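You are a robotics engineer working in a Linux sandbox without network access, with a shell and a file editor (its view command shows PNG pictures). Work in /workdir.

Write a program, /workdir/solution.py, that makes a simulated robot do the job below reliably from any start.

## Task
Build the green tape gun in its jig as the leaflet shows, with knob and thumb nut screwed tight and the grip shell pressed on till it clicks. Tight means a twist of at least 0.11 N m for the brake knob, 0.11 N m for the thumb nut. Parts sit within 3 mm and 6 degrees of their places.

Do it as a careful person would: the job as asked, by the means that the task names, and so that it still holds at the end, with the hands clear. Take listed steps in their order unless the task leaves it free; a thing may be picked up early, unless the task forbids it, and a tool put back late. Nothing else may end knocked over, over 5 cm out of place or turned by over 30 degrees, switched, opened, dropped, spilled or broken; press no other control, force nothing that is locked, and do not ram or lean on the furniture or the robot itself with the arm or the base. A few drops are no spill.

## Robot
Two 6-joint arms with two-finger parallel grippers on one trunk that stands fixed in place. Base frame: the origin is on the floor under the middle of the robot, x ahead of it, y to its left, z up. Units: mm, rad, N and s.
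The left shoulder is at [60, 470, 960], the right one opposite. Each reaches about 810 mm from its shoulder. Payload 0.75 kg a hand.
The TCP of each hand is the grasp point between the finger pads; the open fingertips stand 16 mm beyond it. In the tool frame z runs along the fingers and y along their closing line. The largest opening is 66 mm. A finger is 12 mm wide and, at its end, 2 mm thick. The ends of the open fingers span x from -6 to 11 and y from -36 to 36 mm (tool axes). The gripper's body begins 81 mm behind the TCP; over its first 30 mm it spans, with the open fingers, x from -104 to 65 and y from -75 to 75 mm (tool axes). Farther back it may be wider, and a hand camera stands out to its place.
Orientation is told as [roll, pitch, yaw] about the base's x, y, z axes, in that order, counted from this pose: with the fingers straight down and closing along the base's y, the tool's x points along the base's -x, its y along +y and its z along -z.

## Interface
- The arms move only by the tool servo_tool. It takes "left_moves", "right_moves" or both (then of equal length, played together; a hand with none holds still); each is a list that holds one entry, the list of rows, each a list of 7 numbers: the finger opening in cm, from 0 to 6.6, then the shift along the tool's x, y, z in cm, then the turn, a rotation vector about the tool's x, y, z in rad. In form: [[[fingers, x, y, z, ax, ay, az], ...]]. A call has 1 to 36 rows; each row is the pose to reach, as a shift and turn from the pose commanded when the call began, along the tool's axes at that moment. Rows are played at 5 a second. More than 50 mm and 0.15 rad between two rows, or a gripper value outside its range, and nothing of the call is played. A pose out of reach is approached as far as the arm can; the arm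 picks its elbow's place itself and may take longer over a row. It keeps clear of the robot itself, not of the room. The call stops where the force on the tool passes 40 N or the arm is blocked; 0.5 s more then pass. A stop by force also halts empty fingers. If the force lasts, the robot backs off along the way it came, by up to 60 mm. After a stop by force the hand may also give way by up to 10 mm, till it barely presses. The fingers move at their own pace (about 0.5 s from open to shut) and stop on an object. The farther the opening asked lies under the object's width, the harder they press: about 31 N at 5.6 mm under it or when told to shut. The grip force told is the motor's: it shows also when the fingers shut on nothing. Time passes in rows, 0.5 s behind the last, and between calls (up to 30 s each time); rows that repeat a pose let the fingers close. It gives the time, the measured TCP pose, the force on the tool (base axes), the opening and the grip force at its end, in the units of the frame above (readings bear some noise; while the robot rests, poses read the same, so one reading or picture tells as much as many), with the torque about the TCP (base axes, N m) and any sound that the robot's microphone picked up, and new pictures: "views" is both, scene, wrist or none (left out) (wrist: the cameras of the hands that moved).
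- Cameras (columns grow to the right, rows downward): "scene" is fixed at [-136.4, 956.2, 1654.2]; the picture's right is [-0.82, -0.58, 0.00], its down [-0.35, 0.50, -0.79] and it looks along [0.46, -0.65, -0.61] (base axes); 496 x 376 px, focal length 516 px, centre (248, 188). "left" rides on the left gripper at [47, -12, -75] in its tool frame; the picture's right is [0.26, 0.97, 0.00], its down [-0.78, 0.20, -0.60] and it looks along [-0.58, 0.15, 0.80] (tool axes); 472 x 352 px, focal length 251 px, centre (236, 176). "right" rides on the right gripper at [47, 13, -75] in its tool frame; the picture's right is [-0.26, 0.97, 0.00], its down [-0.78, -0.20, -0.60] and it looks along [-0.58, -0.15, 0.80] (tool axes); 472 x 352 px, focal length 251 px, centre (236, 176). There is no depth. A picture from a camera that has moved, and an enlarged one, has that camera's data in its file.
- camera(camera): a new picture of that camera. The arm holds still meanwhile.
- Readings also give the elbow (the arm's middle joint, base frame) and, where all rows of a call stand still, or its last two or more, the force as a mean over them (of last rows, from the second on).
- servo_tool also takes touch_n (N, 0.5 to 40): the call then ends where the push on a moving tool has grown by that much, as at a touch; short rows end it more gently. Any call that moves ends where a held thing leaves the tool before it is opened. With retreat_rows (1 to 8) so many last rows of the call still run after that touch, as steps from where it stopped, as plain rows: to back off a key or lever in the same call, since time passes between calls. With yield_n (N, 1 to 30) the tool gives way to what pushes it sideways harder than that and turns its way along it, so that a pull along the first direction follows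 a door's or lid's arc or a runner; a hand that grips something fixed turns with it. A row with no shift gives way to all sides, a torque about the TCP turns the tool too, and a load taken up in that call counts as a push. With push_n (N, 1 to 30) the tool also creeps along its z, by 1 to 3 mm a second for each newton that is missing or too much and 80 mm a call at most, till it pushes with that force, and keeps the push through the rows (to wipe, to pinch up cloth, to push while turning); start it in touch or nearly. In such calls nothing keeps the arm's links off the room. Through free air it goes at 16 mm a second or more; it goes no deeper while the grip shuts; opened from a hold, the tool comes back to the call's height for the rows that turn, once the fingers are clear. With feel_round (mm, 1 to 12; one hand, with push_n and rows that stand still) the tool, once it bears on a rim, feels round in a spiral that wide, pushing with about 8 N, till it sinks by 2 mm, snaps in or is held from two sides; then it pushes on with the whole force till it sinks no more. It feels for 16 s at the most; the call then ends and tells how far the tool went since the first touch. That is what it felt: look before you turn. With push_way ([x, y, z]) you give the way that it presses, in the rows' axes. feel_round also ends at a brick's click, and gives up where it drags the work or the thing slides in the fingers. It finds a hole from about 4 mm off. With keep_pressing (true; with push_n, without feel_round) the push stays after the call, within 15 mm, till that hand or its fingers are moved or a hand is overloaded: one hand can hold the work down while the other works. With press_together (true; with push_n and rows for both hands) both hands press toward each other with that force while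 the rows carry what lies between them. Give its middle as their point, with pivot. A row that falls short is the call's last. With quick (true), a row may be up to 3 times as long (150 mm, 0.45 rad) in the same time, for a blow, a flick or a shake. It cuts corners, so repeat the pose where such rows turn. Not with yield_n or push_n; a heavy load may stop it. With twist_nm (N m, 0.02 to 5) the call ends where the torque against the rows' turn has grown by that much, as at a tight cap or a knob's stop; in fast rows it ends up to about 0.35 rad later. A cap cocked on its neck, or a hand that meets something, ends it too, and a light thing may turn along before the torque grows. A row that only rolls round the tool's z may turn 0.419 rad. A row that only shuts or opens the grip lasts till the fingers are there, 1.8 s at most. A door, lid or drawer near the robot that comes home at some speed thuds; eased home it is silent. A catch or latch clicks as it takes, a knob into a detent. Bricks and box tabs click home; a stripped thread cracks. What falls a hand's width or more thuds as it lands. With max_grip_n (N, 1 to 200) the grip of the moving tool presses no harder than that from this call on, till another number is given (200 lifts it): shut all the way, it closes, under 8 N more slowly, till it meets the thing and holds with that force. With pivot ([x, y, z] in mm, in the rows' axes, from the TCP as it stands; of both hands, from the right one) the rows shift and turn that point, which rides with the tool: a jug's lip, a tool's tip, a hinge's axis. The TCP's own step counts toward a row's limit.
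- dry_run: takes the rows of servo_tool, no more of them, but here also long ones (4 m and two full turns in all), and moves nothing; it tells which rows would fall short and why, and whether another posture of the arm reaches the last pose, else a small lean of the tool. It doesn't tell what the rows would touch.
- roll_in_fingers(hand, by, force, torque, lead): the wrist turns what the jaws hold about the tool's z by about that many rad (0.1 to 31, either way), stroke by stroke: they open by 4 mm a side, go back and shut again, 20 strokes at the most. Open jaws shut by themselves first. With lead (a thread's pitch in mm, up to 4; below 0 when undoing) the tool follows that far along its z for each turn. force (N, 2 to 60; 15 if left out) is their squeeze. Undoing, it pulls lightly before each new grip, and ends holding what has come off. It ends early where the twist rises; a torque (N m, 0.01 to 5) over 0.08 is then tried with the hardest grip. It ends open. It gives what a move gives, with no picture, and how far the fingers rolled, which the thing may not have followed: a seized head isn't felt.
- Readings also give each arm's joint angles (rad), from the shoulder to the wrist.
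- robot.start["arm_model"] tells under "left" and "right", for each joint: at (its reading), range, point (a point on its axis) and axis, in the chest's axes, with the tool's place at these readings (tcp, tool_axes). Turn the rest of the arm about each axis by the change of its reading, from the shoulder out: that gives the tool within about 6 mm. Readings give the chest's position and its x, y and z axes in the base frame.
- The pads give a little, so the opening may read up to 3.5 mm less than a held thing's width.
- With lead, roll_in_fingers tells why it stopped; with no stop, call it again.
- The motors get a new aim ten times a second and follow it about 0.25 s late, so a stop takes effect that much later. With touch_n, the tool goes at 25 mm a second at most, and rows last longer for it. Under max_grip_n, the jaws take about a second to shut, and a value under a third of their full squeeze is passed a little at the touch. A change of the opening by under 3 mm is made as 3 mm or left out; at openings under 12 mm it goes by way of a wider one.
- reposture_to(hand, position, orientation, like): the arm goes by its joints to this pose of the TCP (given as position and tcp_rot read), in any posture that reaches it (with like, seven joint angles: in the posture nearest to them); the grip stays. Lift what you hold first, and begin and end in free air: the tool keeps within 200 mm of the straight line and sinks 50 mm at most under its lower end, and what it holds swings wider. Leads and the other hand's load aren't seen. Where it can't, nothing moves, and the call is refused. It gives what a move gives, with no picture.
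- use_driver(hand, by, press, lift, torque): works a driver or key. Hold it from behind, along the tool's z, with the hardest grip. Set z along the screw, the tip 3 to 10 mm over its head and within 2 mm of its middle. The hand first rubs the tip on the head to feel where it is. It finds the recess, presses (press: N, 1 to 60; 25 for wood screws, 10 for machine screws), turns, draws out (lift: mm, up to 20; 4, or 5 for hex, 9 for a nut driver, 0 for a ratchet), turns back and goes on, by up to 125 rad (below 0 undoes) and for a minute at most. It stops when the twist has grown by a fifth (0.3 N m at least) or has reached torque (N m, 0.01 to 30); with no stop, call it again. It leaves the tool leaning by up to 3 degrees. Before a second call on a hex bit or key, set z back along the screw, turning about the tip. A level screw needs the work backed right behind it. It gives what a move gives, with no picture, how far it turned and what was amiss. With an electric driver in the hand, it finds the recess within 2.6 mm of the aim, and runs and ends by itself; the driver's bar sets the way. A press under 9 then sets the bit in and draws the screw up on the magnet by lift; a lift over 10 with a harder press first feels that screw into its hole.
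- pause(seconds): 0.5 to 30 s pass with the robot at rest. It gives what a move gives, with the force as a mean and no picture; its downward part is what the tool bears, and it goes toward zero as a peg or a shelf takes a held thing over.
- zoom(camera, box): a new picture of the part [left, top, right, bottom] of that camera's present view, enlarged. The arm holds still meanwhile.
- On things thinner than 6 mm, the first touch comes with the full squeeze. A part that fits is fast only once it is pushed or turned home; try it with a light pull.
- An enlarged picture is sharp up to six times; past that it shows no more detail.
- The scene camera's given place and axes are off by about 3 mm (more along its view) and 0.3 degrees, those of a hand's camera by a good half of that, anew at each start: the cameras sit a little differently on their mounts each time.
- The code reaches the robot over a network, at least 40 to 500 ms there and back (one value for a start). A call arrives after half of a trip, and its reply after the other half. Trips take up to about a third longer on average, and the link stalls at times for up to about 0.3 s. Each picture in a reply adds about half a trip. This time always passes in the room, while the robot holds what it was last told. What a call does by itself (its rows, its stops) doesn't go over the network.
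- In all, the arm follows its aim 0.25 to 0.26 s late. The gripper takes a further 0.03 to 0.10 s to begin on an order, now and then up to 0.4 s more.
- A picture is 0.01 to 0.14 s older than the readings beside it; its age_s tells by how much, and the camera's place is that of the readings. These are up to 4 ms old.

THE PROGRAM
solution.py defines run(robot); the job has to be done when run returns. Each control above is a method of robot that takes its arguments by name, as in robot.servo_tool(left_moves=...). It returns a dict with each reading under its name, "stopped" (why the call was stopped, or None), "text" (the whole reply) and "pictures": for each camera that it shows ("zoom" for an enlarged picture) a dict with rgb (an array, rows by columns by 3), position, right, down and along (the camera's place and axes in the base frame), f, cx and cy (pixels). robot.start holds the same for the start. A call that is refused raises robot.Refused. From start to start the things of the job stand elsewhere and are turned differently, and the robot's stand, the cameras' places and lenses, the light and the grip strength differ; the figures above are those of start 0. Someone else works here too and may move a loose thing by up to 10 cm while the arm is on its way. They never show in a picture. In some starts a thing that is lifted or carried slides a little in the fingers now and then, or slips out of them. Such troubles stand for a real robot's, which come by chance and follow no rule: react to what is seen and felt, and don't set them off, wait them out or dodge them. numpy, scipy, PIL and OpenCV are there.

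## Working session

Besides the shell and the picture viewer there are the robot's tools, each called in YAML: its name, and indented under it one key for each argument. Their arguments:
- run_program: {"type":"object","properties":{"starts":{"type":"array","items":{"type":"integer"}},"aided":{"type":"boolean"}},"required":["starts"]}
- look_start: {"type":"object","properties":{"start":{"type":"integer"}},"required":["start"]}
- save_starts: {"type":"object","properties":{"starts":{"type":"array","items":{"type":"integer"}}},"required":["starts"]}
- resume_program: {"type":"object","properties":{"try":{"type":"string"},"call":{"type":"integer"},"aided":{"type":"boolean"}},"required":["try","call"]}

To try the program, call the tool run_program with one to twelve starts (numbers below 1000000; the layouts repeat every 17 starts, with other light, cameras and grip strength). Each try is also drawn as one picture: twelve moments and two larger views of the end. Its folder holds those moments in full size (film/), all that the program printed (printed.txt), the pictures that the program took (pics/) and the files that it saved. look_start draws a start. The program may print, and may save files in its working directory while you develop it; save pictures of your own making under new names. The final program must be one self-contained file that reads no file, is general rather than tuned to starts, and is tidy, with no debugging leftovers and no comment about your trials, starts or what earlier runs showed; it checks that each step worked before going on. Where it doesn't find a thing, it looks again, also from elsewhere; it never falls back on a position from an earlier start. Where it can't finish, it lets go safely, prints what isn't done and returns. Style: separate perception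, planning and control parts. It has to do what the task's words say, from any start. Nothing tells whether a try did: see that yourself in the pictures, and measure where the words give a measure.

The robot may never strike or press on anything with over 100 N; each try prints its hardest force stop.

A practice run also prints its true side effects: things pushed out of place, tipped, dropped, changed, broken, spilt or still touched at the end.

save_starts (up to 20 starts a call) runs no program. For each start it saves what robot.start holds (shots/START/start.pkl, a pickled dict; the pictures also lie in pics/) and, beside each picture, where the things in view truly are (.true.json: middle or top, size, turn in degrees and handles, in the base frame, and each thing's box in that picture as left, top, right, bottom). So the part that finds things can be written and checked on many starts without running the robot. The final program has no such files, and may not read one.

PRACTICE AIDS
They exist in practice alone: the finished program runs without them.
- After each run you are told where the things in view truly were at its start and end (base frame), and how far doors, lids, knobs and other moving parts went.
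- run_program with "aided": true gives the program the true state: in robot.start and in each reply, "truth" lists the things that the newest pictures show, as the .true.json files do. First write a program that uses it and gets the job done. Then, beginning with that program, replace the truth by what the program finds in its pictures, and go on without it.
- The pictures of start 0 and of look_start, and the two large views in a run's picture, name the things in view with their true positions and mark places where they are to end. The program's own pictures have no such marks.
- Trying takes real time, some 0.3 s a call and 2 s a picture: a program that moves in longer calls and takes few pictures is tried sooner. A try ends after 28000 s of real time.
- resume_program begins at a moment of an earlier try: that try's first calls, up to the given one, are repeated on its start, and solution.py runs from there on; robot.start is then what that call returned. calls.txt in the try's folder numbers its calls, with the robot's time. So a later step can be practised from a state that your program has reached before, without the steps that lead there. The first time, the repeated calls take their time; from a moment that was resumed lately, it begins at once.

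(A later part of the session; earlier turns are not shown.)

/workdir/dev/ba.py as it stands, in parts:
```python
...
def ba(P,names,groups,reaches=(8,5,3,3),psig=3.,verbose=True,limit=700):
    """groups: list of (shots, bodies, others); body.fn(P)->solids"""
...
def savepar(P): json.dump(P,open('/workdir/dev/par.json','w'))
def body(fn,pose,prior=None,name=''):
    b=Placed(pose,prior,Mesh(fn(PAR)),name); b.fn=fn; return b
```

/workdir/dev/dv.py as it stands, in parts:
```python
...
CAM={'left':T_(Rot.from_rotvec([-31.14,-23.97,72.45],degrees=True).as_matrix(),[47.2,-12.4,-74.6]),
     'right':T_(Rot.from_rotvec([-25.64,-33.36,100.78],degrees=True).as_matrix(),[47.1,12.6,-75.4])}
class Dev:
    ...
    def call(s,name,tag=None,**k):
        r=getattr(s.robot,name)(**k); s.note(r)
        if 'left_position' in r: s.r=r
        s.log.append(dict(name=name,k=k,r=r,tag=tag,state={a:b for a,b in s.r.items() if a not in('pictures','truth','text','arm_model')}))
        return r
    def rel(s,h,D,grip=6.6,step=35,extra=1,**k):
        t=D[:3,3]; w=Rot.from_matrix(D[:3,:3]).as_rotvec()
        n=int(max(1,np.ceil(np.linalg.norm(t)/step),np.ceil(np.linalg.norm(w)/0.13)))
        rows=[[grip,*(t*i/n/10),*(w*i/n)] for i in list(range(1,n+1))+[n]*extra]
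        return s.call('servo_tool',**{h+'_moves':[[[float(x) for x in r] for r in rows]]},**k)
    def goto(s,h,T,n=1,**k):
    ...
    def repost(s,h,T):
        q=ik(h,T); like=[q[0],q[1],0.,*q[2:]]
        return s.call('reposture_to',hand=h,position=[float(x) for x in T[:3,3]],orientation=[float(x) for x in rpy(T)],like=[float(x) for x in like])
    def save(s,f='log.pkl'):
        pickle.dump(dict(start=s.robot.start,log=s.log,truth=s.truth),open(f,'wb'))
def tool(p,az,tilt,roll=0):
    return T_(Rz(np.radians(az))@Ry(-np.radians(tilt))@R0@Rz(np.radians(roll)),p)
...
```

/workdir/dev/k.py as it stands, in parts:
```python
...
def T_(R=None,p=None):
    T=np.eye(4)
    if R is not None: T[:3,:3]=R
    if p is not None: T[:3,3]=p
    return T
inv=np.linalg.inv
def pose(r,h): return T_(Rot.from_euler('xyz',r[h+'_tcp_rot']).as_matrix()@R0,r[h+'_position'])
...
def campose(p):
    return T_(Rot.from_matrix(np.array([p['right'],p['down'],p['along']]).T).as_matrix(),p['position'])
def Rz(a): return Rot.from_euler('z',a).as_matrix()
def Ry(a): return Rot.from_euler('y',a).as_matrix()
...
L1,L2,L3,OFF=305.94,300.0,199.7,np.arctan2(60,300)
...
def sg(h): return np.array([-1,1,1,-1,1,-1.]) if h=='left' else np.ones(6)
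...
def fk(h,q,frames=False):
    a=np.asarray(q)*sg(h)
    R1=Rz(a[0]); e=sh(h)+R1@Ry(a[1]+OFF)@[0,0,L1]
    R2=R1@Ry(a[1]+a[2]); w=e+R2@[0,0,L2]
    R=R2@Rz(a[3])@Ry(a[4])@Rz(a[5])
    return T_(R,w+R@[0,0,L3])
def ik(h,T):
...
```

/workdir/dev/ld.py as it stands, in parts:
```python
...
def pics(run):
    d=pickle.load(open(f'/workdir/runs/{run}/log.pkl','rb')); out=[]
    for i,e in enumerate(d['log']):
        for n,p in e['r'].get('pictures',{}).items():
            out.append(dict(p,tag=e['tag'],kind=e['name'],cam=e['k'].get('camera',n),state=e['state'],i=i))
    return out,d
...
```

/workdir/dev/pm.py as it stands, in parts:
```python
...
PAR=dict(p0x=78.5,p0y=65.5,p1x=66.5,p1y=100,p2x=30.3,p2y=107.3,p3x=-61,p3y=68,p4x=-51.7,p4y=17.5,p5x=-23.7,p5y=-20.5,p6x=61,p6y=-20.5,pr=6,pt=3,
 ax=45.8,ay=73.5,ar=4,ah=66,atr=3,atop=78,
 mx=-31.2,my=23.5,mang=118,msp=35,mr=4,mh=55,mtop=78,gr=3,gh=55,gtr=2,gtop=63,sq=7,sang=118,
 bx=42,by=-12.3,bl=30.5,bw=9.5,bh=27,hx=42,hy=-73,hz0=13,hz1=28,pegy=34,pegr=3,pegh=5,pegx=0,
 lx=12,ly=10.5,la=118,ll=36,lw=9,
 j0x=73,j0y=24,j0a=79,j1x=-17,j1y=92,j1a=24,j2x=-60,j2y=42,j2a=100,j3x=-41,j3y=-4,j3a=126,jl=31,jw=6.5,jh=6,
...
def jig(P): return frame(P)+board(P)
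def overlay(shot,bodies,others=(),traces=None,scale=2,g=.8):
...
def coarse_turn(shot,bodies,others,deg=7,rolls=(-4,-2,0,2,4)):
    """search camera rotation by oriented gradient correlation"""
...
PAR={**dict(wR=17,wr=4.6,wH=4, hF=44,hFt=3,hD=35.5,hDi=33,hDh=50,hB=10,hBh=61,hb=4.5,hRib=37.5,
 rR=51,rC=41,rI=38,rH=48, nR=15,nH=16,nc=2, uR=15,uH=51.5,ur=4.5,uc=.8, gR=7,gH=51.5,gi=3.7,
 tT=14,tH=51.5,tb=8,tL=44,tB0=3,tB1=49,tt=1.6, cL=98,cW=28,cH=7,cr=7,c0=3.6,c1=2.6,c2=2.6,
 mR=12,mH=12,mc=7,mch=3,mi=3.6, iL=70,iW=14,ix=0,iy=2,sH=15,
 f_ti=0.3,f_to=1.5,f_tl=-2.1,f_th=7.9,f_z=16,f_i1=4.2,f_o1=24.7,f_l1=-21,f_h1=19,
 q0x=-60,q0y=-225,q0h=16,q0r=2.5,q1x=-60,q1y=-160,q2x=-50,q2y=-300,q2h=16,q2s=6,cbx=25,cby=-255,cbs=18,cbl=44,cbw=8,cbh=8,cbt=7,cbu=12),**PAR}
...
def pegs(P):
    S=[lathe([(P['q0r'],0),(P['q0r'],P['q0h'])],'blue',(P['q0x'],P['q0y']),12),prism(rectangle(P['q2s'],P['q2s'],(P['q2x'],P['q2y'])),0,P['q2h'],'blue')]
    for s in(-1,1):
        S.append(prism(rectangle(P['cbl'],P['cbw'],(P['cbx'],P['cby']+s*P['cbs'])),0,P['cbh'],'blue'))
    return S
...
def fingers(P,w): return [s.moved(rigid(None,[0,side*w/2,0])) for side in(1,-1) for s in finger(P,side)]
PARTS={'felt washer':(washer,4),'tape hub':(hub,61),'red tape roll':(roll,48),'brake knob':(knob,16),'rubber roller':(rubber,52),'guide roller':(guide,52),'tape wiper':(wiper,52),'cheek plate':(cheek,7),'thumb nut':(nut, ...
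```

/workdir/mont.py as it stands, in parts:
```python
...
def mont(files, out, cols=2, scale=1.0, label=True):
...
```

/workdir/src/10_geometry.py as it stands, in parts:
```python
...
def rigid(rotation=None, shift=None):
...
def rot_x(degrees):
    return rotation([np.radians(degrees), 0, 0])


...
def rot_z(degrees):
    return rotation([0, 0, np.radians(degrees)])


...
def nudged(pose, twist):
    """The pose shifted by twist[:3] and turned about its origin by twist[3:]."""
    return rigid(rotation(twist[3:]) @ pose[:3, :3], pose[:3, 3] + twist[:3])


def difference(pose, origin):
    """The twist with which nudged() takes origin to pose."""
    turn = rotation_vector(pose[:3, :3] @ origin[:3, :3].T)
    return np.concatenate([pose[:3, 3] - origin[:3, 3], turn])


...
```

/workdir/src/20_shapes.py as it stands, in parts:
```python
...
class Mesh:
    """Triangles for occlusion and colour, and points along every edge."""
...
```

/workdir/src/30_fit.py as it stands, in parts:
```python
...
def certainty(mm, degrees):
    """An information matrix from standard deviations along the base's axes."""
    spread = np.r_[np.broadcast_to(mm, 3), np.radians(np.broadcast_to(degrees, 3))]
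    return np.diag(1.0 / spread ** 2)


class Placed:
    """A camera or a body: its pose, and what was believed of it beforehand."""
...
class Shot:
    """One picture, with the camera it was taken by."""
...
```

View /workdir/tmp/a.png

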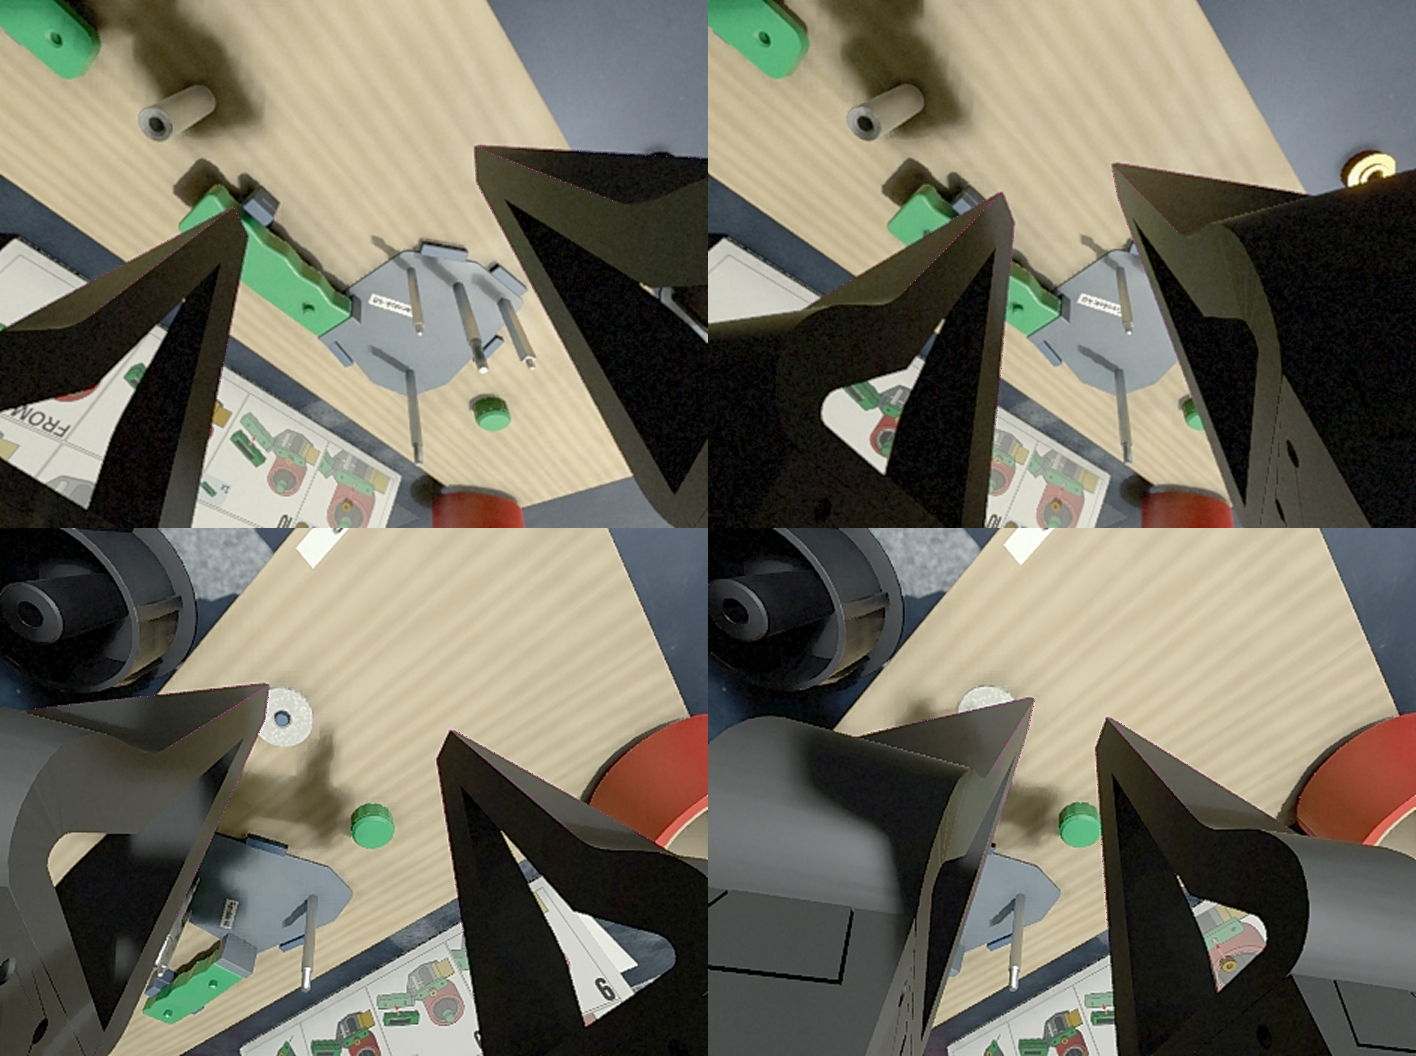

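```bash
cd /workdir/dev; cat > t6.py <<'EOF'
from ba import *
from dv import CAM
PAR.update(ll=36,lw=9,pegh=6,BH=14)
FM=Mesh(fingers(PAR,66.))
groups=[];show={};rec=[]
def jig2(P): return jig(P)+pegs(P)
for run in ('004_start1','004_start8'):
    P,d=pics(run); tr=d['truth']
    B=np.array(tr['tape gun board']['centre'])-[0,0,3]
    jb=body(jig2,rigid(None,B)); parts={}
    for n,(f,H) in PARTS.items():
        t=tr[n]; R=rot_z(t['yaw']); c=np.array([0,0,H/2])
        if n=='tape wiper':
            R=rot_z(t['yaw'])@rot_x(90); c=np.array([18.5,0,26])
        elif t['tilt']==180: R=R@rot_x(180)
        elif t['tilt']>0: continue
        parts[n]=body(f,rigid(R,t['centre']-R@c),certainty(1.,1.),n)
    for i,p in enumerate(P):
        if p['kind']=='camera' and p['cam']!='scene' and p['tag']:
            h=p['cam']; cam=Placed(campose(p),certainty(6,4)); s0=Shot(p,cam); s1=Shot(P[i+1],cam)
            allb=[jb]+list(parts.values()); fx=[Placed(b.pose,None,b.mesh) for b in allb]
            fg=Placed(cam.pose@inv(CAM[h]),None,FM)
            sc=coarse_turn(s0,fx,[fg]); 
            for r,ss in((6,[s0]),(6,[s0,s1])):
                fg.pose=cam.pose@inv(CAM[h]); T=fit(ss,fx,[fg],reach=r)
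            sup=np.concatenate([t.support for t in T])
            if sup.mean()>.45:
                groups.append(([s0,s1],allb,[fg])); show[run,p['tag'],i]=groups[-1]; rec.append((run,h,p['state'],cam))
            else: print('bad',run,p['tag'],sup.mean())
skip=('BL','BW','q1x','q1y','cbt','cbu','c2','hx','sw0','pegx','ll','lw','pegh','BH')
names=[n for n in PAR if not n.startswith('f_') and n not in skip]
ba(PAR,names,groups,(10,6,4,3),limit=300,psig=1.)
savepar(PAR); pickle.dump([(r,h,s,c.pose,c.spread) for r,h,s,c in rec],open('cams.pkl','wb'))
ims=[]
for run,t,k in (('004_start1','tape hub',2),('004_start1','tape hub',3),('004_start1','tape wiper',1),('004_start8','tape wiper',-1),('004_start1','cheek plate',2),('004_start1','thumb nut',0),('004_start8','grip shell',0),('004_start1','rubber roller',3),('004_start8','red tape roll',2)):
    g=[v for kk,v in show.items() if kk[:2]==(run,t)][k]; ims.append(Image.fromarray(overlay(g[0][1],g[1],g[2],scale=1.15,g=.7)))
mont(ims,'/workdir/tmp/a.png',3,1)
EOF
time python3 t6.py
```

```text
reach 10 support 0.855
reach 6 support 0.824
reach 4 support 0.789
reach 3 support 0.764
wR=17.00 wr=4.65 wH=3.52 hF=43.93 hFt=1.96 hD=34.97 hDi=32.06 hDh=47.89 hB=10.92 hBh=59.36 hb=4.38 hRib=37.50(±1.0) rR=50.93 rC=41.19 rI=38.12 rH=47.72 nR=14.35 nH=16.37 nc=2.09 uR=15.01 uH=49.79 ur=4.38 uc=0.80(±1.0) gR=7.01 gH=50.63 gi=3.27 tT=11.00 tH=47.36 tb=5.34(±0.2) tL=45.12 tB0=-0.52 tB1=47.14 tt=0.05(±0.2) cL=97.97 cW=28.12 cH=6.95 cr=6.94 c0=3.13 c1=2.16 mR=11.98 mH=11.55 mc=6.90 mch=2.73 mi=3.41 iL=70.07(±0.2) iW=15.69 ix=7.35 iy=0.03 sH=13.39 q0x=-59.79 q0y=-225.15 q0h=13.00 q0r=2.82 q2x=-49.09 q2y=-300.45 q2h=14.98 q2s=4.18 cbx=25.60 cby=-255.22 cbs=18.02 cbl=39.73 cbw=7.47 cbh=7.27 p0x=78.41 p0y=67.52(±0.3) p1x=66.39(±0.2) p1y=101.59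 p2x=31.34(±0.2) p2y=107.55 p3x=-60.67 p3y=67.56 p4x=-52.55 p4y=17.19(±0.2) p5x=-22.59 p5y=-20.68 p6x=61.51 p6y=-20.68 pr=7.59(±0.3) pt=2.67 ax=45.61 ay=75.53 ar=3.95 ah=66.24 atr=2.92 atop=78.04 mx=-32.68 my=25.31 mang=118.03 msp=35.16 mr=3.93 mh=54.79 mtop=74.35 gr=2.94 gh=54.65 gtr=1.96 gtop=61.36 sq=6.40 sang=117.64(±0.3) bx=41.61 by=-11.56 bl=31.65 bw=9.00 bh=27.28 hy=-72.91 hz0=13.25 hz1=26.87 pegy=34.08 pegr=2.98 lx=11.61 ly=11.30 la=118.00 j0x=74.45 j0y=22.53 j0a=78.91(±0.3) j1x=-16.47 j1y=91.71 j1a=23.51(±0.2) j2x=-61.21 j2y=41.75 j2a=98.94(±0.2) j3x=-41.22 j3y=-4.49 j3a=128.19(±0.2) jl=29.59 jw=7.67 jh=5.36 kx=37.71 ky=-103.00 kl=45.96(±0.2) kw=15.27 kh=11.65 kt=8.02 kh2=20.42 sL=55.70 sA=13.91 sB=17.02 sC=16.10 swa=1.23 swp=27.73 swf=2.01 srad=2.67
real	1m14.728s
user	2m15.937s
sys	0m2.214s
```

View /workdir/tmp/a.png

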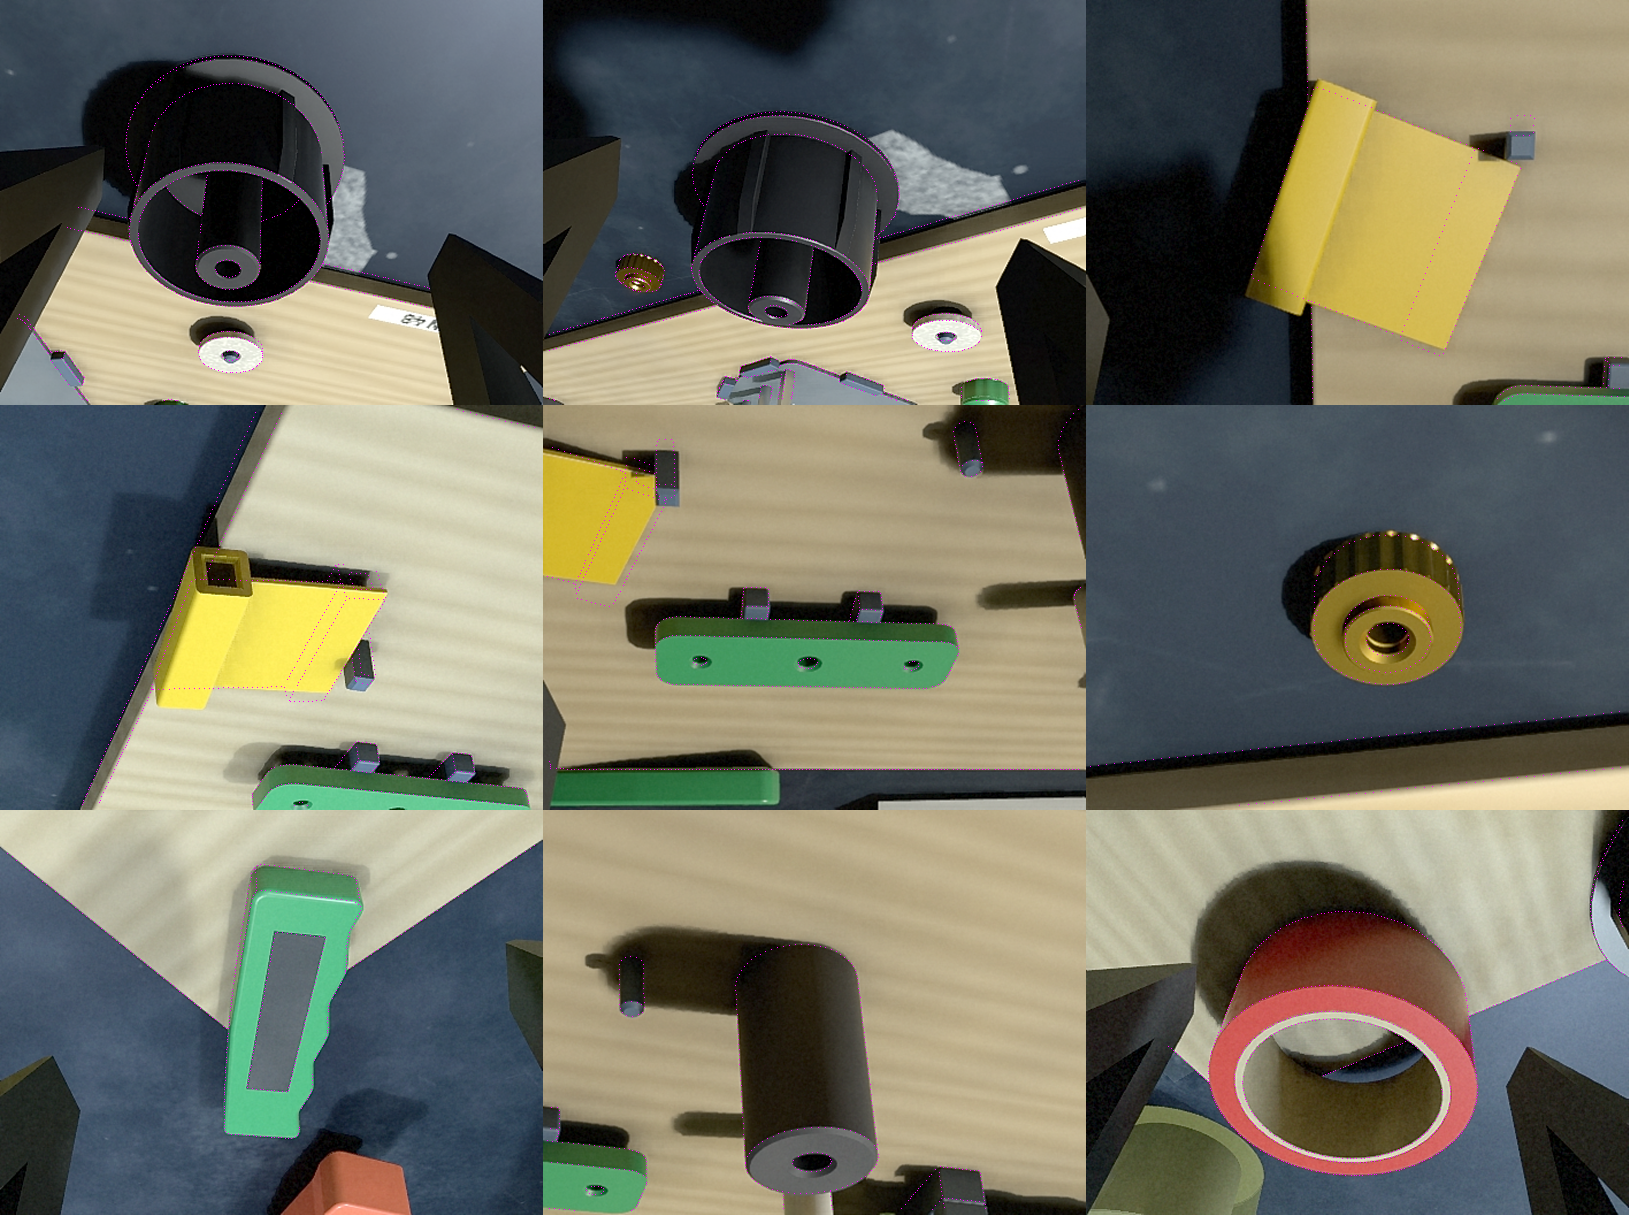

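```bash
cd /workdir/dev; cat > t7.py <<'EOF'
from ba import *
from dv import CAM
PAR.update(tT=14,tH=51.5,tb=8,tL=44,tB0=3,tB1=49,tt=1.6,q2x=-45,q2y=-300,q2s=6,q2h=14,ix=0,iW=15,iy=1,sH=15)
FM=Mesh(fingers(PAR,66.))
groups=[];show={}
def jig2(P): return jig(P)+pegs(P)
cams=pickle.load(open('cams.pkl','rb')); k=0
for run in ('004_start1','004_start8'):
    P,d=pics(run); tr=d['truth']
    B=np.array(tr['tape gun board']['centre'])-[0,0,3]
    jb=body(jig2,rigid(None,B)); V=[]
    for i,p in enumerate(P):
        if p['kind']=='camera' and p['cam']!='scene' and p['tag']:
            c=cams[k]; k+=1
            if p['tag'] in('tape wiper','grip shell','cheek plate'):
                cam=Placed(c[3],np.linalg.inv(c[4])); V.append((p['tag'],[Shot(p,cam),Shot(P[i+1],cam)],Placed(cam.pose@inv(CAM[p['cam']]),None,FM)))
    parts=[]
    for n,c in (('tape wiper',[18.5,0,26]),('grip shell',[0,0,7.5])):
        t=tr[n]; best=[]
        if n=='grip shell' and t['tilt']>0: continue
        for a in(0,180):
            R=rot_z(t['yaw']+a)@rot_x(t['tilt']); b=body(PARTS[n][0],rigid(R,t['centre']-R@c),certainty(2,4))
            sh=[Shot(dict(rgb=s.rgb,f=s.f,cx=s.middle[0]+.5,cy=s.middle[1]+.5),Placed(s.camera.pose)) for tg,ss,fg in V if tg==n for s in ss]
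            T=fit(sh,[b],reach=14); best.append((np.concatenate([x.support for x in T]).mean(),a,b))
        print(run,n,[x[:2] for x in best]); parts.append(max(best,key=lambda x:x[0])[2]); print(parts[-1].pose[:3])
    for tg,ss,fg in V: groups.append((ss,[jb]+parts,[fg])); show[run,tg,len(groups)]=groups[-1]
ba(PAR,'tT tH tb tL tB0 tB1 tt q2x q2y q2s q2h ix iy iW iL sH'.split(),groups,(12,8,6,4,3),limit=400,psig=2.)
savepar(PAR)
ims=[]
for run,t,k in (('004_start1','tape wiper',1),('004_start1','tape wiper',3),('004_start8','tape wiper',-1),('004_start8','grip shell',0)):
    g=[v for kk,v in show.items() if kk[:2]==(run,t)][k]; ims.append(Image.fromarray(overlay(g[0][1],g[1],g[2],scale=1.51,g=.8)))
mont(ims,'/workdir/tmp/a.png',2,1)
EOF
time python3 t7.py
```

```text
004_start1 tape wiper [(np.float64(0.3742251849106231), 0), (np.float64(0.670993667113324), 180)]
[[   0.35    0.05    0.94  498.19]
 [   0.92    0.16   -0.35 -389.75]
 [  -0.16    0.99    0.01  761.66]]
004_start8 tape wiper [(np.float64(0.3338624388177302), 0), (np.float64(0.6817679762635646), 180)]
[[  -0.08   -0.01    1.    429.62]
 [   1.      0.03    0.08 -250.15]
 [  -0.03    1.      0.01  761.14]]
004_start8 grip shell [(np.float64(0.6866646771010364), 0), (np.float64(0.5795879097670613), 180)]
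[[  -0.66   -0.75    0.03  632.35]
 [   0.75   -0.66    0.02 -229.87]
 [   0.01    0.03    1.    754.1 ]]
reach 12 support 0.828
reach 8 support 0.802
reach 6 support 0.778
reach 4 support 0.737
reach 3 support 0.707
tT=13.52 tH=51.90 tb=9.38 tL=44.06 tB0=2.15 tB1=49.75 tt=0.03 q2x=-44.79 q2y=-300.28 q2s=5.96 q2h=13.17 ix=7.70 iy=-0.01 iW=15.73 iL=69.46(±0.2) sH=13.39
real	0m7.119s
user	0m10.266s
sys	0m0.387s
```

View /workdir/tmp/a.png

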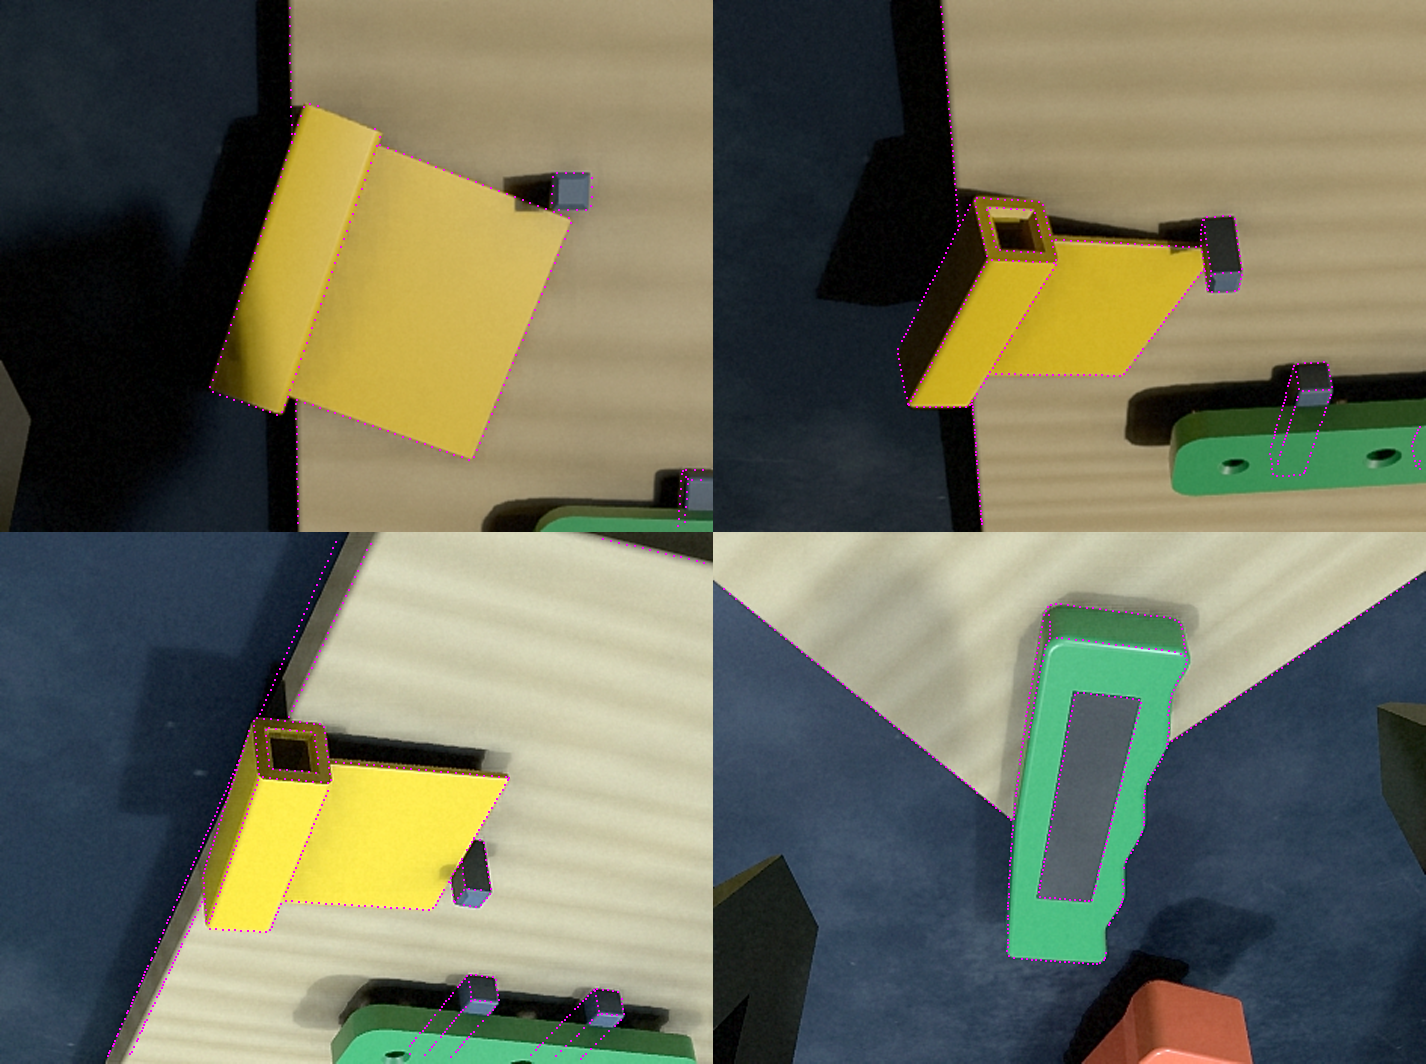

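```bash
cd /workdir/dev; cat > t8.py <<'EOF'
from ba import *
from dv import CAM
from scipy.optimize import least_squares
cams=pickle.load(open('cams.pkl','rb'))
for run in ('004_start1','004_start8'):
  for h in CAM:
    D=[(s,c) for r,hh,s,c,sp in cams if r==run and hh==h]
    Q=np.array([ik(h,pose(s,h)) for s,c in D])
    E=np.array([difference(inv(pose(s,h))@c@inv(CAM[h]),np.eye(4)) for s,c in D])*[1,1,1,57.3,57.3,57.3]
    print(run,h,len(D),'tool-frame err mean',E.mean(0),'sd',E.std(0))
    def grav(q):
        a=q*sg(h); u=np.sin(a[1]+OFF); f=np.sin(a[1]+a[2]); T=fk(h,q); t=T[:3,2]; r=Rz(a[0])[:,0]; R2=Rz(a[0])@Ry(a[1]+a[2])
        ax5=R2[:,2]; ax6=(R2@Rz(a[3]))[:,1]; m=np.cross(t,[0,0,-1])
        return u,f,t@r,m@ax5*sg(h)[3],m@ax6
    G=np.array([grav(q) for q in Q])
    def res(x,mode):
        out=[]
        for (s,c),q,g in zip(D,Q,G):
            dq=x[:6].copy()*(mode[0])
            if mode[2]: dq+=[0,x[12]*g[0]+x[13]*g[1],x[14]*g[1]+x[15]*g[2],x[16]*g[3],x[17]*g[4],0]
            T=fk(h,q+dq)@nudged(np.eye(4),x[6:12]*mode[1])
            if mode[3]: T=nudged(rigid(None,sh(h)),x[18:24])@rigid(None,-sh(h))@T
            out.append(difference(c@inv(CAM[h]),T)*[1,1,1,150,150,150])
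        return np.r_[np.ravel(out),x*np.r_[[10]*6,[.1]*3,[5]*3,[10]*6,[.1]*3,[20]*3]]
    for mode in ((0,1,0,0),(1,1,0,0),(1,1,1,0),(1,1,1,1)):
        r=least_squares(res,np.zeros(24),args=(mode,)); e=r.fun[:-24].reshape(-1,6)
        print('  ',mode,'rms',np.sqrt((e**2).mean(0))*[1,1,1,.38,.38,.38],'| dq',r.x[:6]*57.3,'tool',r.x[6:12]*[1,1,1,57.3,57.3,57.3],'g',r.x[12:18]*57.3) if mode[0] else print('  ',mode,np.sqrt((e**2).mean(0))*[1,1,1,.38,.38,.38])
EOF
python3 t8.py
```

```text
004_start1 left 17 tool-frame err mean [ 1.21  1.11 -2.74 -0.77  1.38 -2.19] sd [3.54 3.92 2.49 1.43 1.89 0.57]
   (0, 1, 0, 0) [4.07 2.77 3.14 1.45 1.83 0.65]
   (1, 1, 0, 0) rms [2.65 2.48 2.99 1.04 1.53 0.36] | dq [ 0.23  0.18 -0.89 -1.71  2.09  0.67] tool [ 0.01  0.06 -0.75 -0.06  0.31 -2.67] g [0. 0. 0. 0. 0. 0.]
   (1, 1, 1, 0) rms [2.69 2.53 2.8  1.03 1.44 0.35] | dq [ 0.2  -1.88 -2.06 -1.68  2.16  0.66] tool [-1.7  -0.01 -3.92 -0.1   0.17 -2.64] g [-2.41  4.43  1.12  1.33  0.94 -1.97]
   (1, 1, 1, 1) rms [2.84 1.71 1.02 0.99 1.1  0.45] | dq [ 0.52 -7.02 -1.65 -1.39  2.94  0.76] tool [ 0.32 -1.7  -5.74  0.13 -0.73 -3.02] g [-0.95  2.36  1.48  0.1  -1.05 -0.69]
004_start1 right 28 tool-frame err mean [ 0.29  1.52 -2.92  0.84  0.56 -3.67] sd [1.19 1.78 2.89 0.63 1.54 0.76]
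   (0, 1, 0, 0) [1.14 1.85 2.87 1.3  1.1  0.65]
   (1, 1, 0, 0) rms [1.01 1.52 2.32 0.3  0.4  0.1 ] | dq [ 0.87  0.27 -0.4  -2.34  0.45 -0.33] tool [ 0.51 -0.44 -3.46  0.11  0.26 -1.31] g [0. 0. 0. 0. 0. 0.]
   (1, 1, 1, 0) rms [0.94 1.5  2.26 0.3  0.4  0.11] | dq [ 0.86  0.78  0.37 -2.34  0.54 -0.33] tool [ 0.33 -0.43 -3.85  0.11  0.22 -1.31] g [ 0.2  -0.59 -0.99  0.1   0.03 -0.32]
   (1, 1, 1, 1) rms [0.86 1.26 1.58 0.39 0.35 0.13] | dq [ 0.8  -0.52  0.28 -2.55  0.47 -0.3 ] tool [ 1.93 -0.4  -1.32  0.31 -0.14 -1.2 ] g [ 1.09 -2.49  0.31 -0.3  -0.15  0.74]
004_start8 left 33 tool-frame err mean [ 1.43 -0.95 -3.67  1.3  -1.27  0.55] sd [2.43 2.08 3.42 1.83 1.79 0.92]
   (0, 1, 0, 0) [2.33 2.1  3.47 1.75 1.9  0.83]
   (1, 1, 0, 0) rms [1.75 1.78 3.22 0.22 0.51 0.1 ] | dq [-0.57 -0.75  1.23  2.42 -2.38 -0.47] tool [ 2.34 -0.28 -3.12  0.32 -0.16  1.87] g [0. 0. 0. 0. 0. 0.]
   (1, 1, 1, 0) rms [1.09 1.74 2.63 0.21 0.57 0.11] | dq [-0.59  0.02  0.21  2.45 -2.49 -0.47] tool [ 3.11 -0.37 -1.69  0.33  0.02  1.9 ] g [ 0.88 -1.86  1.54 -0.93 -0.33  1.3 ]
   (1, 1, 1, 1) rms [0.54 0.94 1.87 0.23 0.47 0.1 ] | dq [-0.48 -1.09  0.74  2.09 -2.54 -0.47] tool [ 1.37 -0.3   2.02 -0.12 -0.24  1.88] g [ 0.35  0.   -0.22  0.31  0.24  0.13]
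004_start8 right 20 tool-frame err mean [ 0.96  2.2  -3.    1.06  0.26 -1.44] sd [0.93 2.4  1.56 0.52 1.61 0.76]
   (0, 1, 0, 0) [1.85 1.76 1.59 1.23 1.18 0.68]
   (1, 1, 0, 0) rms [0.87 0.56 0.74 0.22 0.2  0.11] | dq [ 0.98  0.28 -0.3  -2.56 -0.23  0.16] tool [ 2.13 -0.31 -4.12  0.14  0.29  0.65] g [0. 0. 0. 0. 0. 0.]
   (1, 1, 1, 0) rms [0.67 0.52 0.58 0.24 0.21 0.1 ] | dq [ 0.97  1.2   1.13 -2.54 -0.1   0.16] tool [ 1.96 -0.36 -5.15  0.16  0.2   0.63] g [ 0.54 -1.17 -1.64 -0.44  0.25 -0.23]
   (1, 1, 1, 1) rms [0.45 0.44 0.45 0.15 0.17 0.12] | dq [ 0.62  0.74  0.14 -2.62 -0.45  0.13] tool [ 2.41 -0.8  -2.86  0.15 -0.21  0.5 ] g [ 0.28 -1.5  -0.03 -0.36  0.6   0.49]
```

```bash
cd /workdir
cat > solution.py <<'EOF'
import sys; sys.path.insert(0,'/workdir/dev')
from dv import *
np.set_printoptions(precision=1,suppress=True,linewidth=200)
def run(robot):
    D=Dev(robot); h='left'; rng=np.random.default_rng(0)
    S={}
    def play(qs,g=6.6,**k):
        rows=[]
        for q in qs:
            M=inv(S['c'])@fk(h,q); rows.append([g,*(M[:3,3]/10),*Rot.from_matrix(M[:3,:3]).as_rotvec()])
        r=D.call('servo_tool',**{h+'_moves':[[[float(x) for x in r] for r in rows]]},**k); S['c']=fk(h,qs[-1]); D.log[-1]['qs']=np.array(qs)
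        return ik(h,pose(r,h))
    w=np.array([3,11,8,5,5,5])*1e-3
    for T in (tool([590,40,900],-39,42),):
        D.repost(h,T); S['c']=T; q0=ik(h,T); print(q0*57.3)
        for mode in ('none','fast','slow','slow2'):
            E=[];X=[]
            for t in range(7):
                play([q0+rng.choice([-1,1],6)*.03]*2)
                qs=[q0,q0]
                if mode=='fast': qs+=[q0+w*a*(-1)**i for i,a in enumerate(np.linspace(3,0.3,14))]
                if mode=='slow': qs+=[q0+w*a*(-1)**i for i,a in enumerate(np.linspace(2.0,0.5,8)) for _ in range(2)]
                if mode=='slow2': qs+=[q0+w*a*(-1)**i for i,a in enumerate(np.linspace(2.0,0.5,16)) for _ in range(2)]
                q=play(qs+[q0]); E.append((q-q0)*1e3); X.append(pose(D.r,h)[:3,3]-T[:3,3])
            print(mode,'mean',np.mean(E,0),'sd',np.std(E,0),'xyz',np.mean(X,0),np.std(X,0))
        for j in range(6):
            out=[]; q=q0.copy()
            for s in [1]*8+[-1]*12+[1]*4:
                q[j]+=s*w[j]*.6; out.append((play([q])-q0)[j]*1e3)
            print(j,np.array(out))
    D.repost('left',tool([400,70,1000],-90,90)); D.repost('right',tool([400,-70,1000],90,90,90))
    print(robot.dry_run(left_moves=[[[3,0,0,z,0,0,0] for z in (2,4,6,8,10,11,12)]])['text'])
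    for i in range(6):
        r=D.rel('left',T_(None,[0,0,20]),grip=4); print(r['left_position'],r['right_position'],r['stopped'],r['text'][:60].replace('\n','|'))
    D.call('camera',camera='left');D.call('camera',camera='right')
    D.save()
EOF
```

```text
(no output)
```

run_program:
  starts: [9]

```text
start 9: the program crashed; ended at 19 s after 17 calls; force stops 0; side effects: none; picture: runs/006_start9/film.png
truly, at the start (base frame, mm): felt washer middle [480.0, 125.0, 765.0], turned -90.0 degrees; tape hub middle [447.0, 217.0, 784.0], turned 151.0 degrees; red tape roll middle [624.0, 182.0, 778.0], turned 105.0 degrees; rubber roller middle [495.0, -210.0, 780.0], turned -90.0 degrees; guide roller middle [625.0, -232.0, 780.0], turned 52.0 degrees; tape wiper middle [571.0, -414.0, 753.0], turned -102.0 degrees; cheek plate middle [580.0, -305.0, 765.0], turned -90.0 degrees; brake knob middle [527.0, 113.0, 762.0], turned -90.0 degrees; thumb nut middle [440.0, 58.0, 760.0], turned 155.0 degrees; grip shell middle [654.0, -398.0, 761.0], turned 107.0 degrees; tape gun frame middle [564.0, -61.0, 793.0], turned -90.0 degrees; tape gun board middle [555.0, -50.0, 757.0], turned -90.0 degrees
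truly, at the end (base frame, mm): felt washer middle [480.0, 125.0, 765.0], turned -90.0 degrees; tape hub middle [447.0, 217.0, 784.0], turned 151.0 degrees; red tape roll middle [624.0, 182.0, 778.0], turned 105.0 degrees; rubber roller middle [495.0, -210.0, 780.0], turned -90.0 degrees; guide roller middle [625.0, -232.0, 780.0], turned 52.0 degrees; cheek plate middle [580.0, -305.0, 765.0], turned -90.0 degrees; brake knob middle [527.0, 113.0, 762.0], turned -90.0 degrees; thumb nut middle [440.0, 58.0, 760.0], turned 155.0 degrees; grip shell middle [654.0, -398.0, 761.0], turned 107.0 degrees; tape gun frame middle [564.0, -61.0, 793.0], turned -90.0 degrees; tape gun board middle [555.0, -50.0, 757.0], turned -90.0 degrees; tape gun leaflet middle [810.0, -87.0, 873.0], turned -93.0 degrees; clear tape roll middle [764.0, 412.0, 776.0], turned -61.0 degrees
[39.1 46.3 58.2 -0.1 33.5  0.1]
none mean [-0.8 30.1  0.  -0.8  9.2  0.7] sd [ 2.9 11.7  9.9  6.5  8.1  5.6] xyz [ -2.4   2.7 -21.7] [1.1 2.2 8.7]
Traceback (most recent call last):
  File "solution.py", line 24, in run
    q=play(qs+[q0]); E.append((q-q0)*1e3); X.append(pose(D.r,h)[:3,3]-T[:3,3])
  File "solution.py", line 11, in play
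    r=D.call('servo_tool',**{h+'_moves':[[[float(x) for x in r] for r in rows]]},**k); S['c']=fk(h,qs[-1]); D.log[-1]['qs']=np.array(qs)
  File "/workdir/dev/dv.py", line 12, in call
    r=getattr(s.robot,name)(**k); s.note(r)
Refused: row 4 steps farther than a row can; nothing moved
```

```bash
cd /workdir; d=$(ls -d runs/* | tail -1); head -12 $d/printed.txt | cut -c1-260
```

```text
[39.1 46.3 58.2 -0.1 33.5  0.1]
none mean [-0.8 30.1  0.  -0.8  9.2  0.7] sd [ 2.9 11.7  9.9  6.5  8.1  5.6] xyz [ -2.4   2.7 -21.7] [1.1 2.2 8.7]
Traceback (most recent call last):
  File "solution.py", line 24, in run
    q=play(qs+[q0]); E.append((q-q0)*1e3); X.append(pose(D.r,h)[:3,3]-T[:3,3])
  File "solution.py", line 11, in play
    r=D.call('servo_tool',**{h+'_moves':[[[float(x) for x in r] for r in rows]]},**k); S['c']=fk(h,qs[-1]); D.log[-1]['qs']=np.array(qs)
  File "/workdir/dev/dv.py", line 12, in call
```

```bash
cd /workdir; sed -i 's/w=np.array(\[3,11,8,5,5,5\])\*1e-3/w=np.array([3,12,-10,6,7,6])*1e-3/; s/np.linspace(3,0.3,14)/np.linspace(2.6,0.3,14)/; s/rng.choice(\[-1,1\],6)\*.03/rng.choice([-1,1],6)*.026/' solution.py
```

```text
(no output)
```

run_program:
  starts: [9]
  aided: true

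```text
start 9: the program ran to its end; ended at 285 s after 212 calls; force stops 0; side effects: none; picture: runs/007_start9/film.png
truly, at the start (base frame, mm): felt washer middle [480.0, 125.0, 765.0], turned -90.0 degrees; tape hub middle [447.0, 217.0, 784.0], turned 151.0 degrees; red tape roll middle [624.0, 182.0, 778.0], turned 105.0 degrees; rubber roller middle [495.0, -210.0, 780.0], turned -90.0 degrees; guide roller middle [625.0, -232.0, 780.0], turned 52.0 degrees; tape wiper middle [571.0, -414.0, 753.0], turned -102.0 degrees; cheek plate middle [580.0, -305.0, 765.0], turned -90.0 degrees; brake knob middle [527.0, 113.0, 762.0], turned -90.0 degrees; thumb nut middle [440.0, 58.0, 760.0], turned 155.0 degrees; grip shell middle [654.0, -398.0, 761.0], turned 107.0 degrees; tape gun frame middle [564.0, -61.0, 793.0], turned -90.0 degrees; tape gun board middle [555.0, -50.0, 757.0], turned -90.0 degrees
truly, at the end (base frame, mm): felt washer middle [480.0, 125.0, 765.0], turned -90.0 degrees; tape hub middle [447.0, 217.0, 784.0], turned 151.0 degrees; red tape roll middle [624.0, 182.0, 778.0], turned 105.0 degrees; guide roller middle [625.0, -232.0, 780.0], turned 52.0 degrees; tape wiper middle [571.0, -414.0, 753.0], turned -102.0 degrees; cheek plate middle [580.0, -305.0, 765.0], turned -90.0 degrees; brake knob middle [527.0, 113.0, 762.0], turned -90.0 degrees; thumb nut middle [440.0, 58.0, 760.0], turned 155.0 degrees; grip shell middle [654.0, -398.0, 761.0], turned 107.0 degrees; tape gun frame middle [564.0, -61.0, 793.0], turned -90.0 degrees; tape gun board middle [555.0, -50.0, 757.0], turned -90.0 degrees; tape gun leaflet middle [810.0, -87.0, 873.0], turned -93.0 degrees
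[39.1 46.3 58.2 -0.1 33.5  0.1]
none mean [-1.  29.8 -1.4  2.   9.3 -1.9] sd [ 2.8 11.4  8.6  7.5  7.3  6.6] xyz [ -2.2   2.4 -20.9] [1.5 2.4 9.5]
fast mean [ 0.3 27.4  9.  -0.1  2.1  0.2] sd [0.7 4.3 3.4 5.5 3.6 4.4] xyz [ -3.5   2.6 -22.7] [0.5 1.  3.4]
slow mean [-0.1 22.5 10.8 -2.3  2.5  0.5] sd [0.9 2.5 4.4 4.3 2.1 3.9] xyz [ -3.3   3.  -20.2] [0.7 0.8 2. ]
slow2 mean [-0.  22.6  8.4  0.5  3.3 -3. ] sd [0.5 2.2 3.6 4.8 3.8 5.2] xyz [ -3.1   2.5 -19.4] [0.7 0.5 1.2]
0 [ 0.  -0.3  1.   3.8  4.1  9.1 10.3 13.7 13.7 13.2 11.8 10.   7.5  3.   3.5  2.7  0.3 -0.8 -0.9 -5.2 -5.1 -4.6 -1.1 -0.1]
1 [22.7 22.  23.2 28.3 35.4 41.6 52.9 60.1 62.3 62.7 62.6 61.5 60.6 54.3 43.1 42.9 34.1 27.7 20.2 16.9 14.7 14.7 15.2 15.7]
2 [  7.4  -0.7  -4.7 -10.5 -21.6 -27.7 -32.6 -35.5 -35.5 -36.  -19.2 -20.8  -8.3  -6.6  -1.1  -1.8   9.3  15.1  16.8  26.3  25.2  23.8  13.3   8.8]
3 [-2.7  8.9  8.8 19.7 19.7 19.7 20.3 20.1 20.1 20.7 20.7  8.7  4.3  5.   4.8  4.7 -7.2 -7.2 -8.4 -7.2 -7.2 -7.2 -7.1 -4.5]
4 [  6.4  19.6  18.9  21.4  20.   33.9  36.1  36.1  35.9  36.3  35.5  32.9  18.3  17.8  10.1   9.4   6.6   6.6 -11.5 -15.6 -15.6 -15.7  -5.8  -6.5]
5 [ -3.6   6.8   7.   21.5  25.5  25.7  25.5  21.   28.3  28.1  19.2  19.2  14.9  11.4  11.4  -1.5  -1.8  -1.5  -8.5  -8.5  -8.7 -11.8 -11.8  -0.9]
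solution.py:31: UserWarning: Gimbal lock detected. Setting third angle to zero since it is not possible to uniquely determine all angles.
  D.repost('left',tool([400,70,1000],-90,90)); D.repost('right',tool([400,-70,1000],90,90,90))
every row is in reach
[396.8, 52.1, 991.8] [398.3, -69.0, 996.9] None clock: 279.2|left_position: [396.8, 52.1, 991.8]|left_tcp_ro
[396.7, 31.4, 991.0] [398.3, -69.1, 996.6] None clock: 280.2|left_position: [396.7, 31.4, 991.0]|left_tcp_ro
[397.3, 12.5, 990.7] [398.3, -69.2, 996.3] None clock: 281.3|left_position: [397.3, 12.5, 990.7]|left_tcp_ro
[398.1, -8.0, 989.8] [398.3, -69.2, 996.1] None clock: 282.3|left_position: [398.1, -8.0, 989.8]|left_tcp_ro
[398.3, -27.9, 989.8] [398.2, -69.3, 995.9] None clock: 283.3|left_position: [398.3, -27.9, 989.8]|left_tcp_r
[398.0, -47.8, 989.3] [398.2, -69.4, 995.6] None clock: 284.3|left_position: [398.0, -47.8, 989.3]|left_tcp_r
```

```bash
cd /workdir; d=$(ls -d runs/* | tail -1); head -6 $d/printed.txt | cut -c1-260
```

```text
[39.1 46.3 58.2 -0.1 33.5  0.1]
none mean [-1.  29.8 -1.4  2.   9.3 -1.9] sd [ 2.8 11.4  8.6  7.5  7.3  6.6] xyz [ -2.2   2.4 -20.9] [1.5 2.4 9.5]
fast mean [ 0.3 27.4  9.  -0.1  2.1  0.2] sd [0.7 4.3 3.4 5.5 3.6 4.4] xyz [ -3.5   2.6 -22.7] [0.5 1.  3.4]
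slow mean [-0.1 22.5 10.8 -2.3  2.5  0.5] sd [0.9 2.5 4.4 4.3 2.1 3.9] xyz [ -3.3   3.  -20.2] [0.7 0.8 2. ]
slow2 mean [-0.  22.6  8.4  0.5  3.3 -3. ] sd [0.5 2.2 3.6 4.8 3.8 5.2] xyz [ -3.1   2.5 -19.4] [0.7 0.5 1.2]
0 [ 0.  -0.3  1.   3.8  4.1  9.1 10.3 13.7 13.7 13.2 11.8 10.   7.5  3.   3.5  2.7  0.3 -0.8 -0.9 -5.2 -5.1 -4.6 -1.1 -0.1]
```

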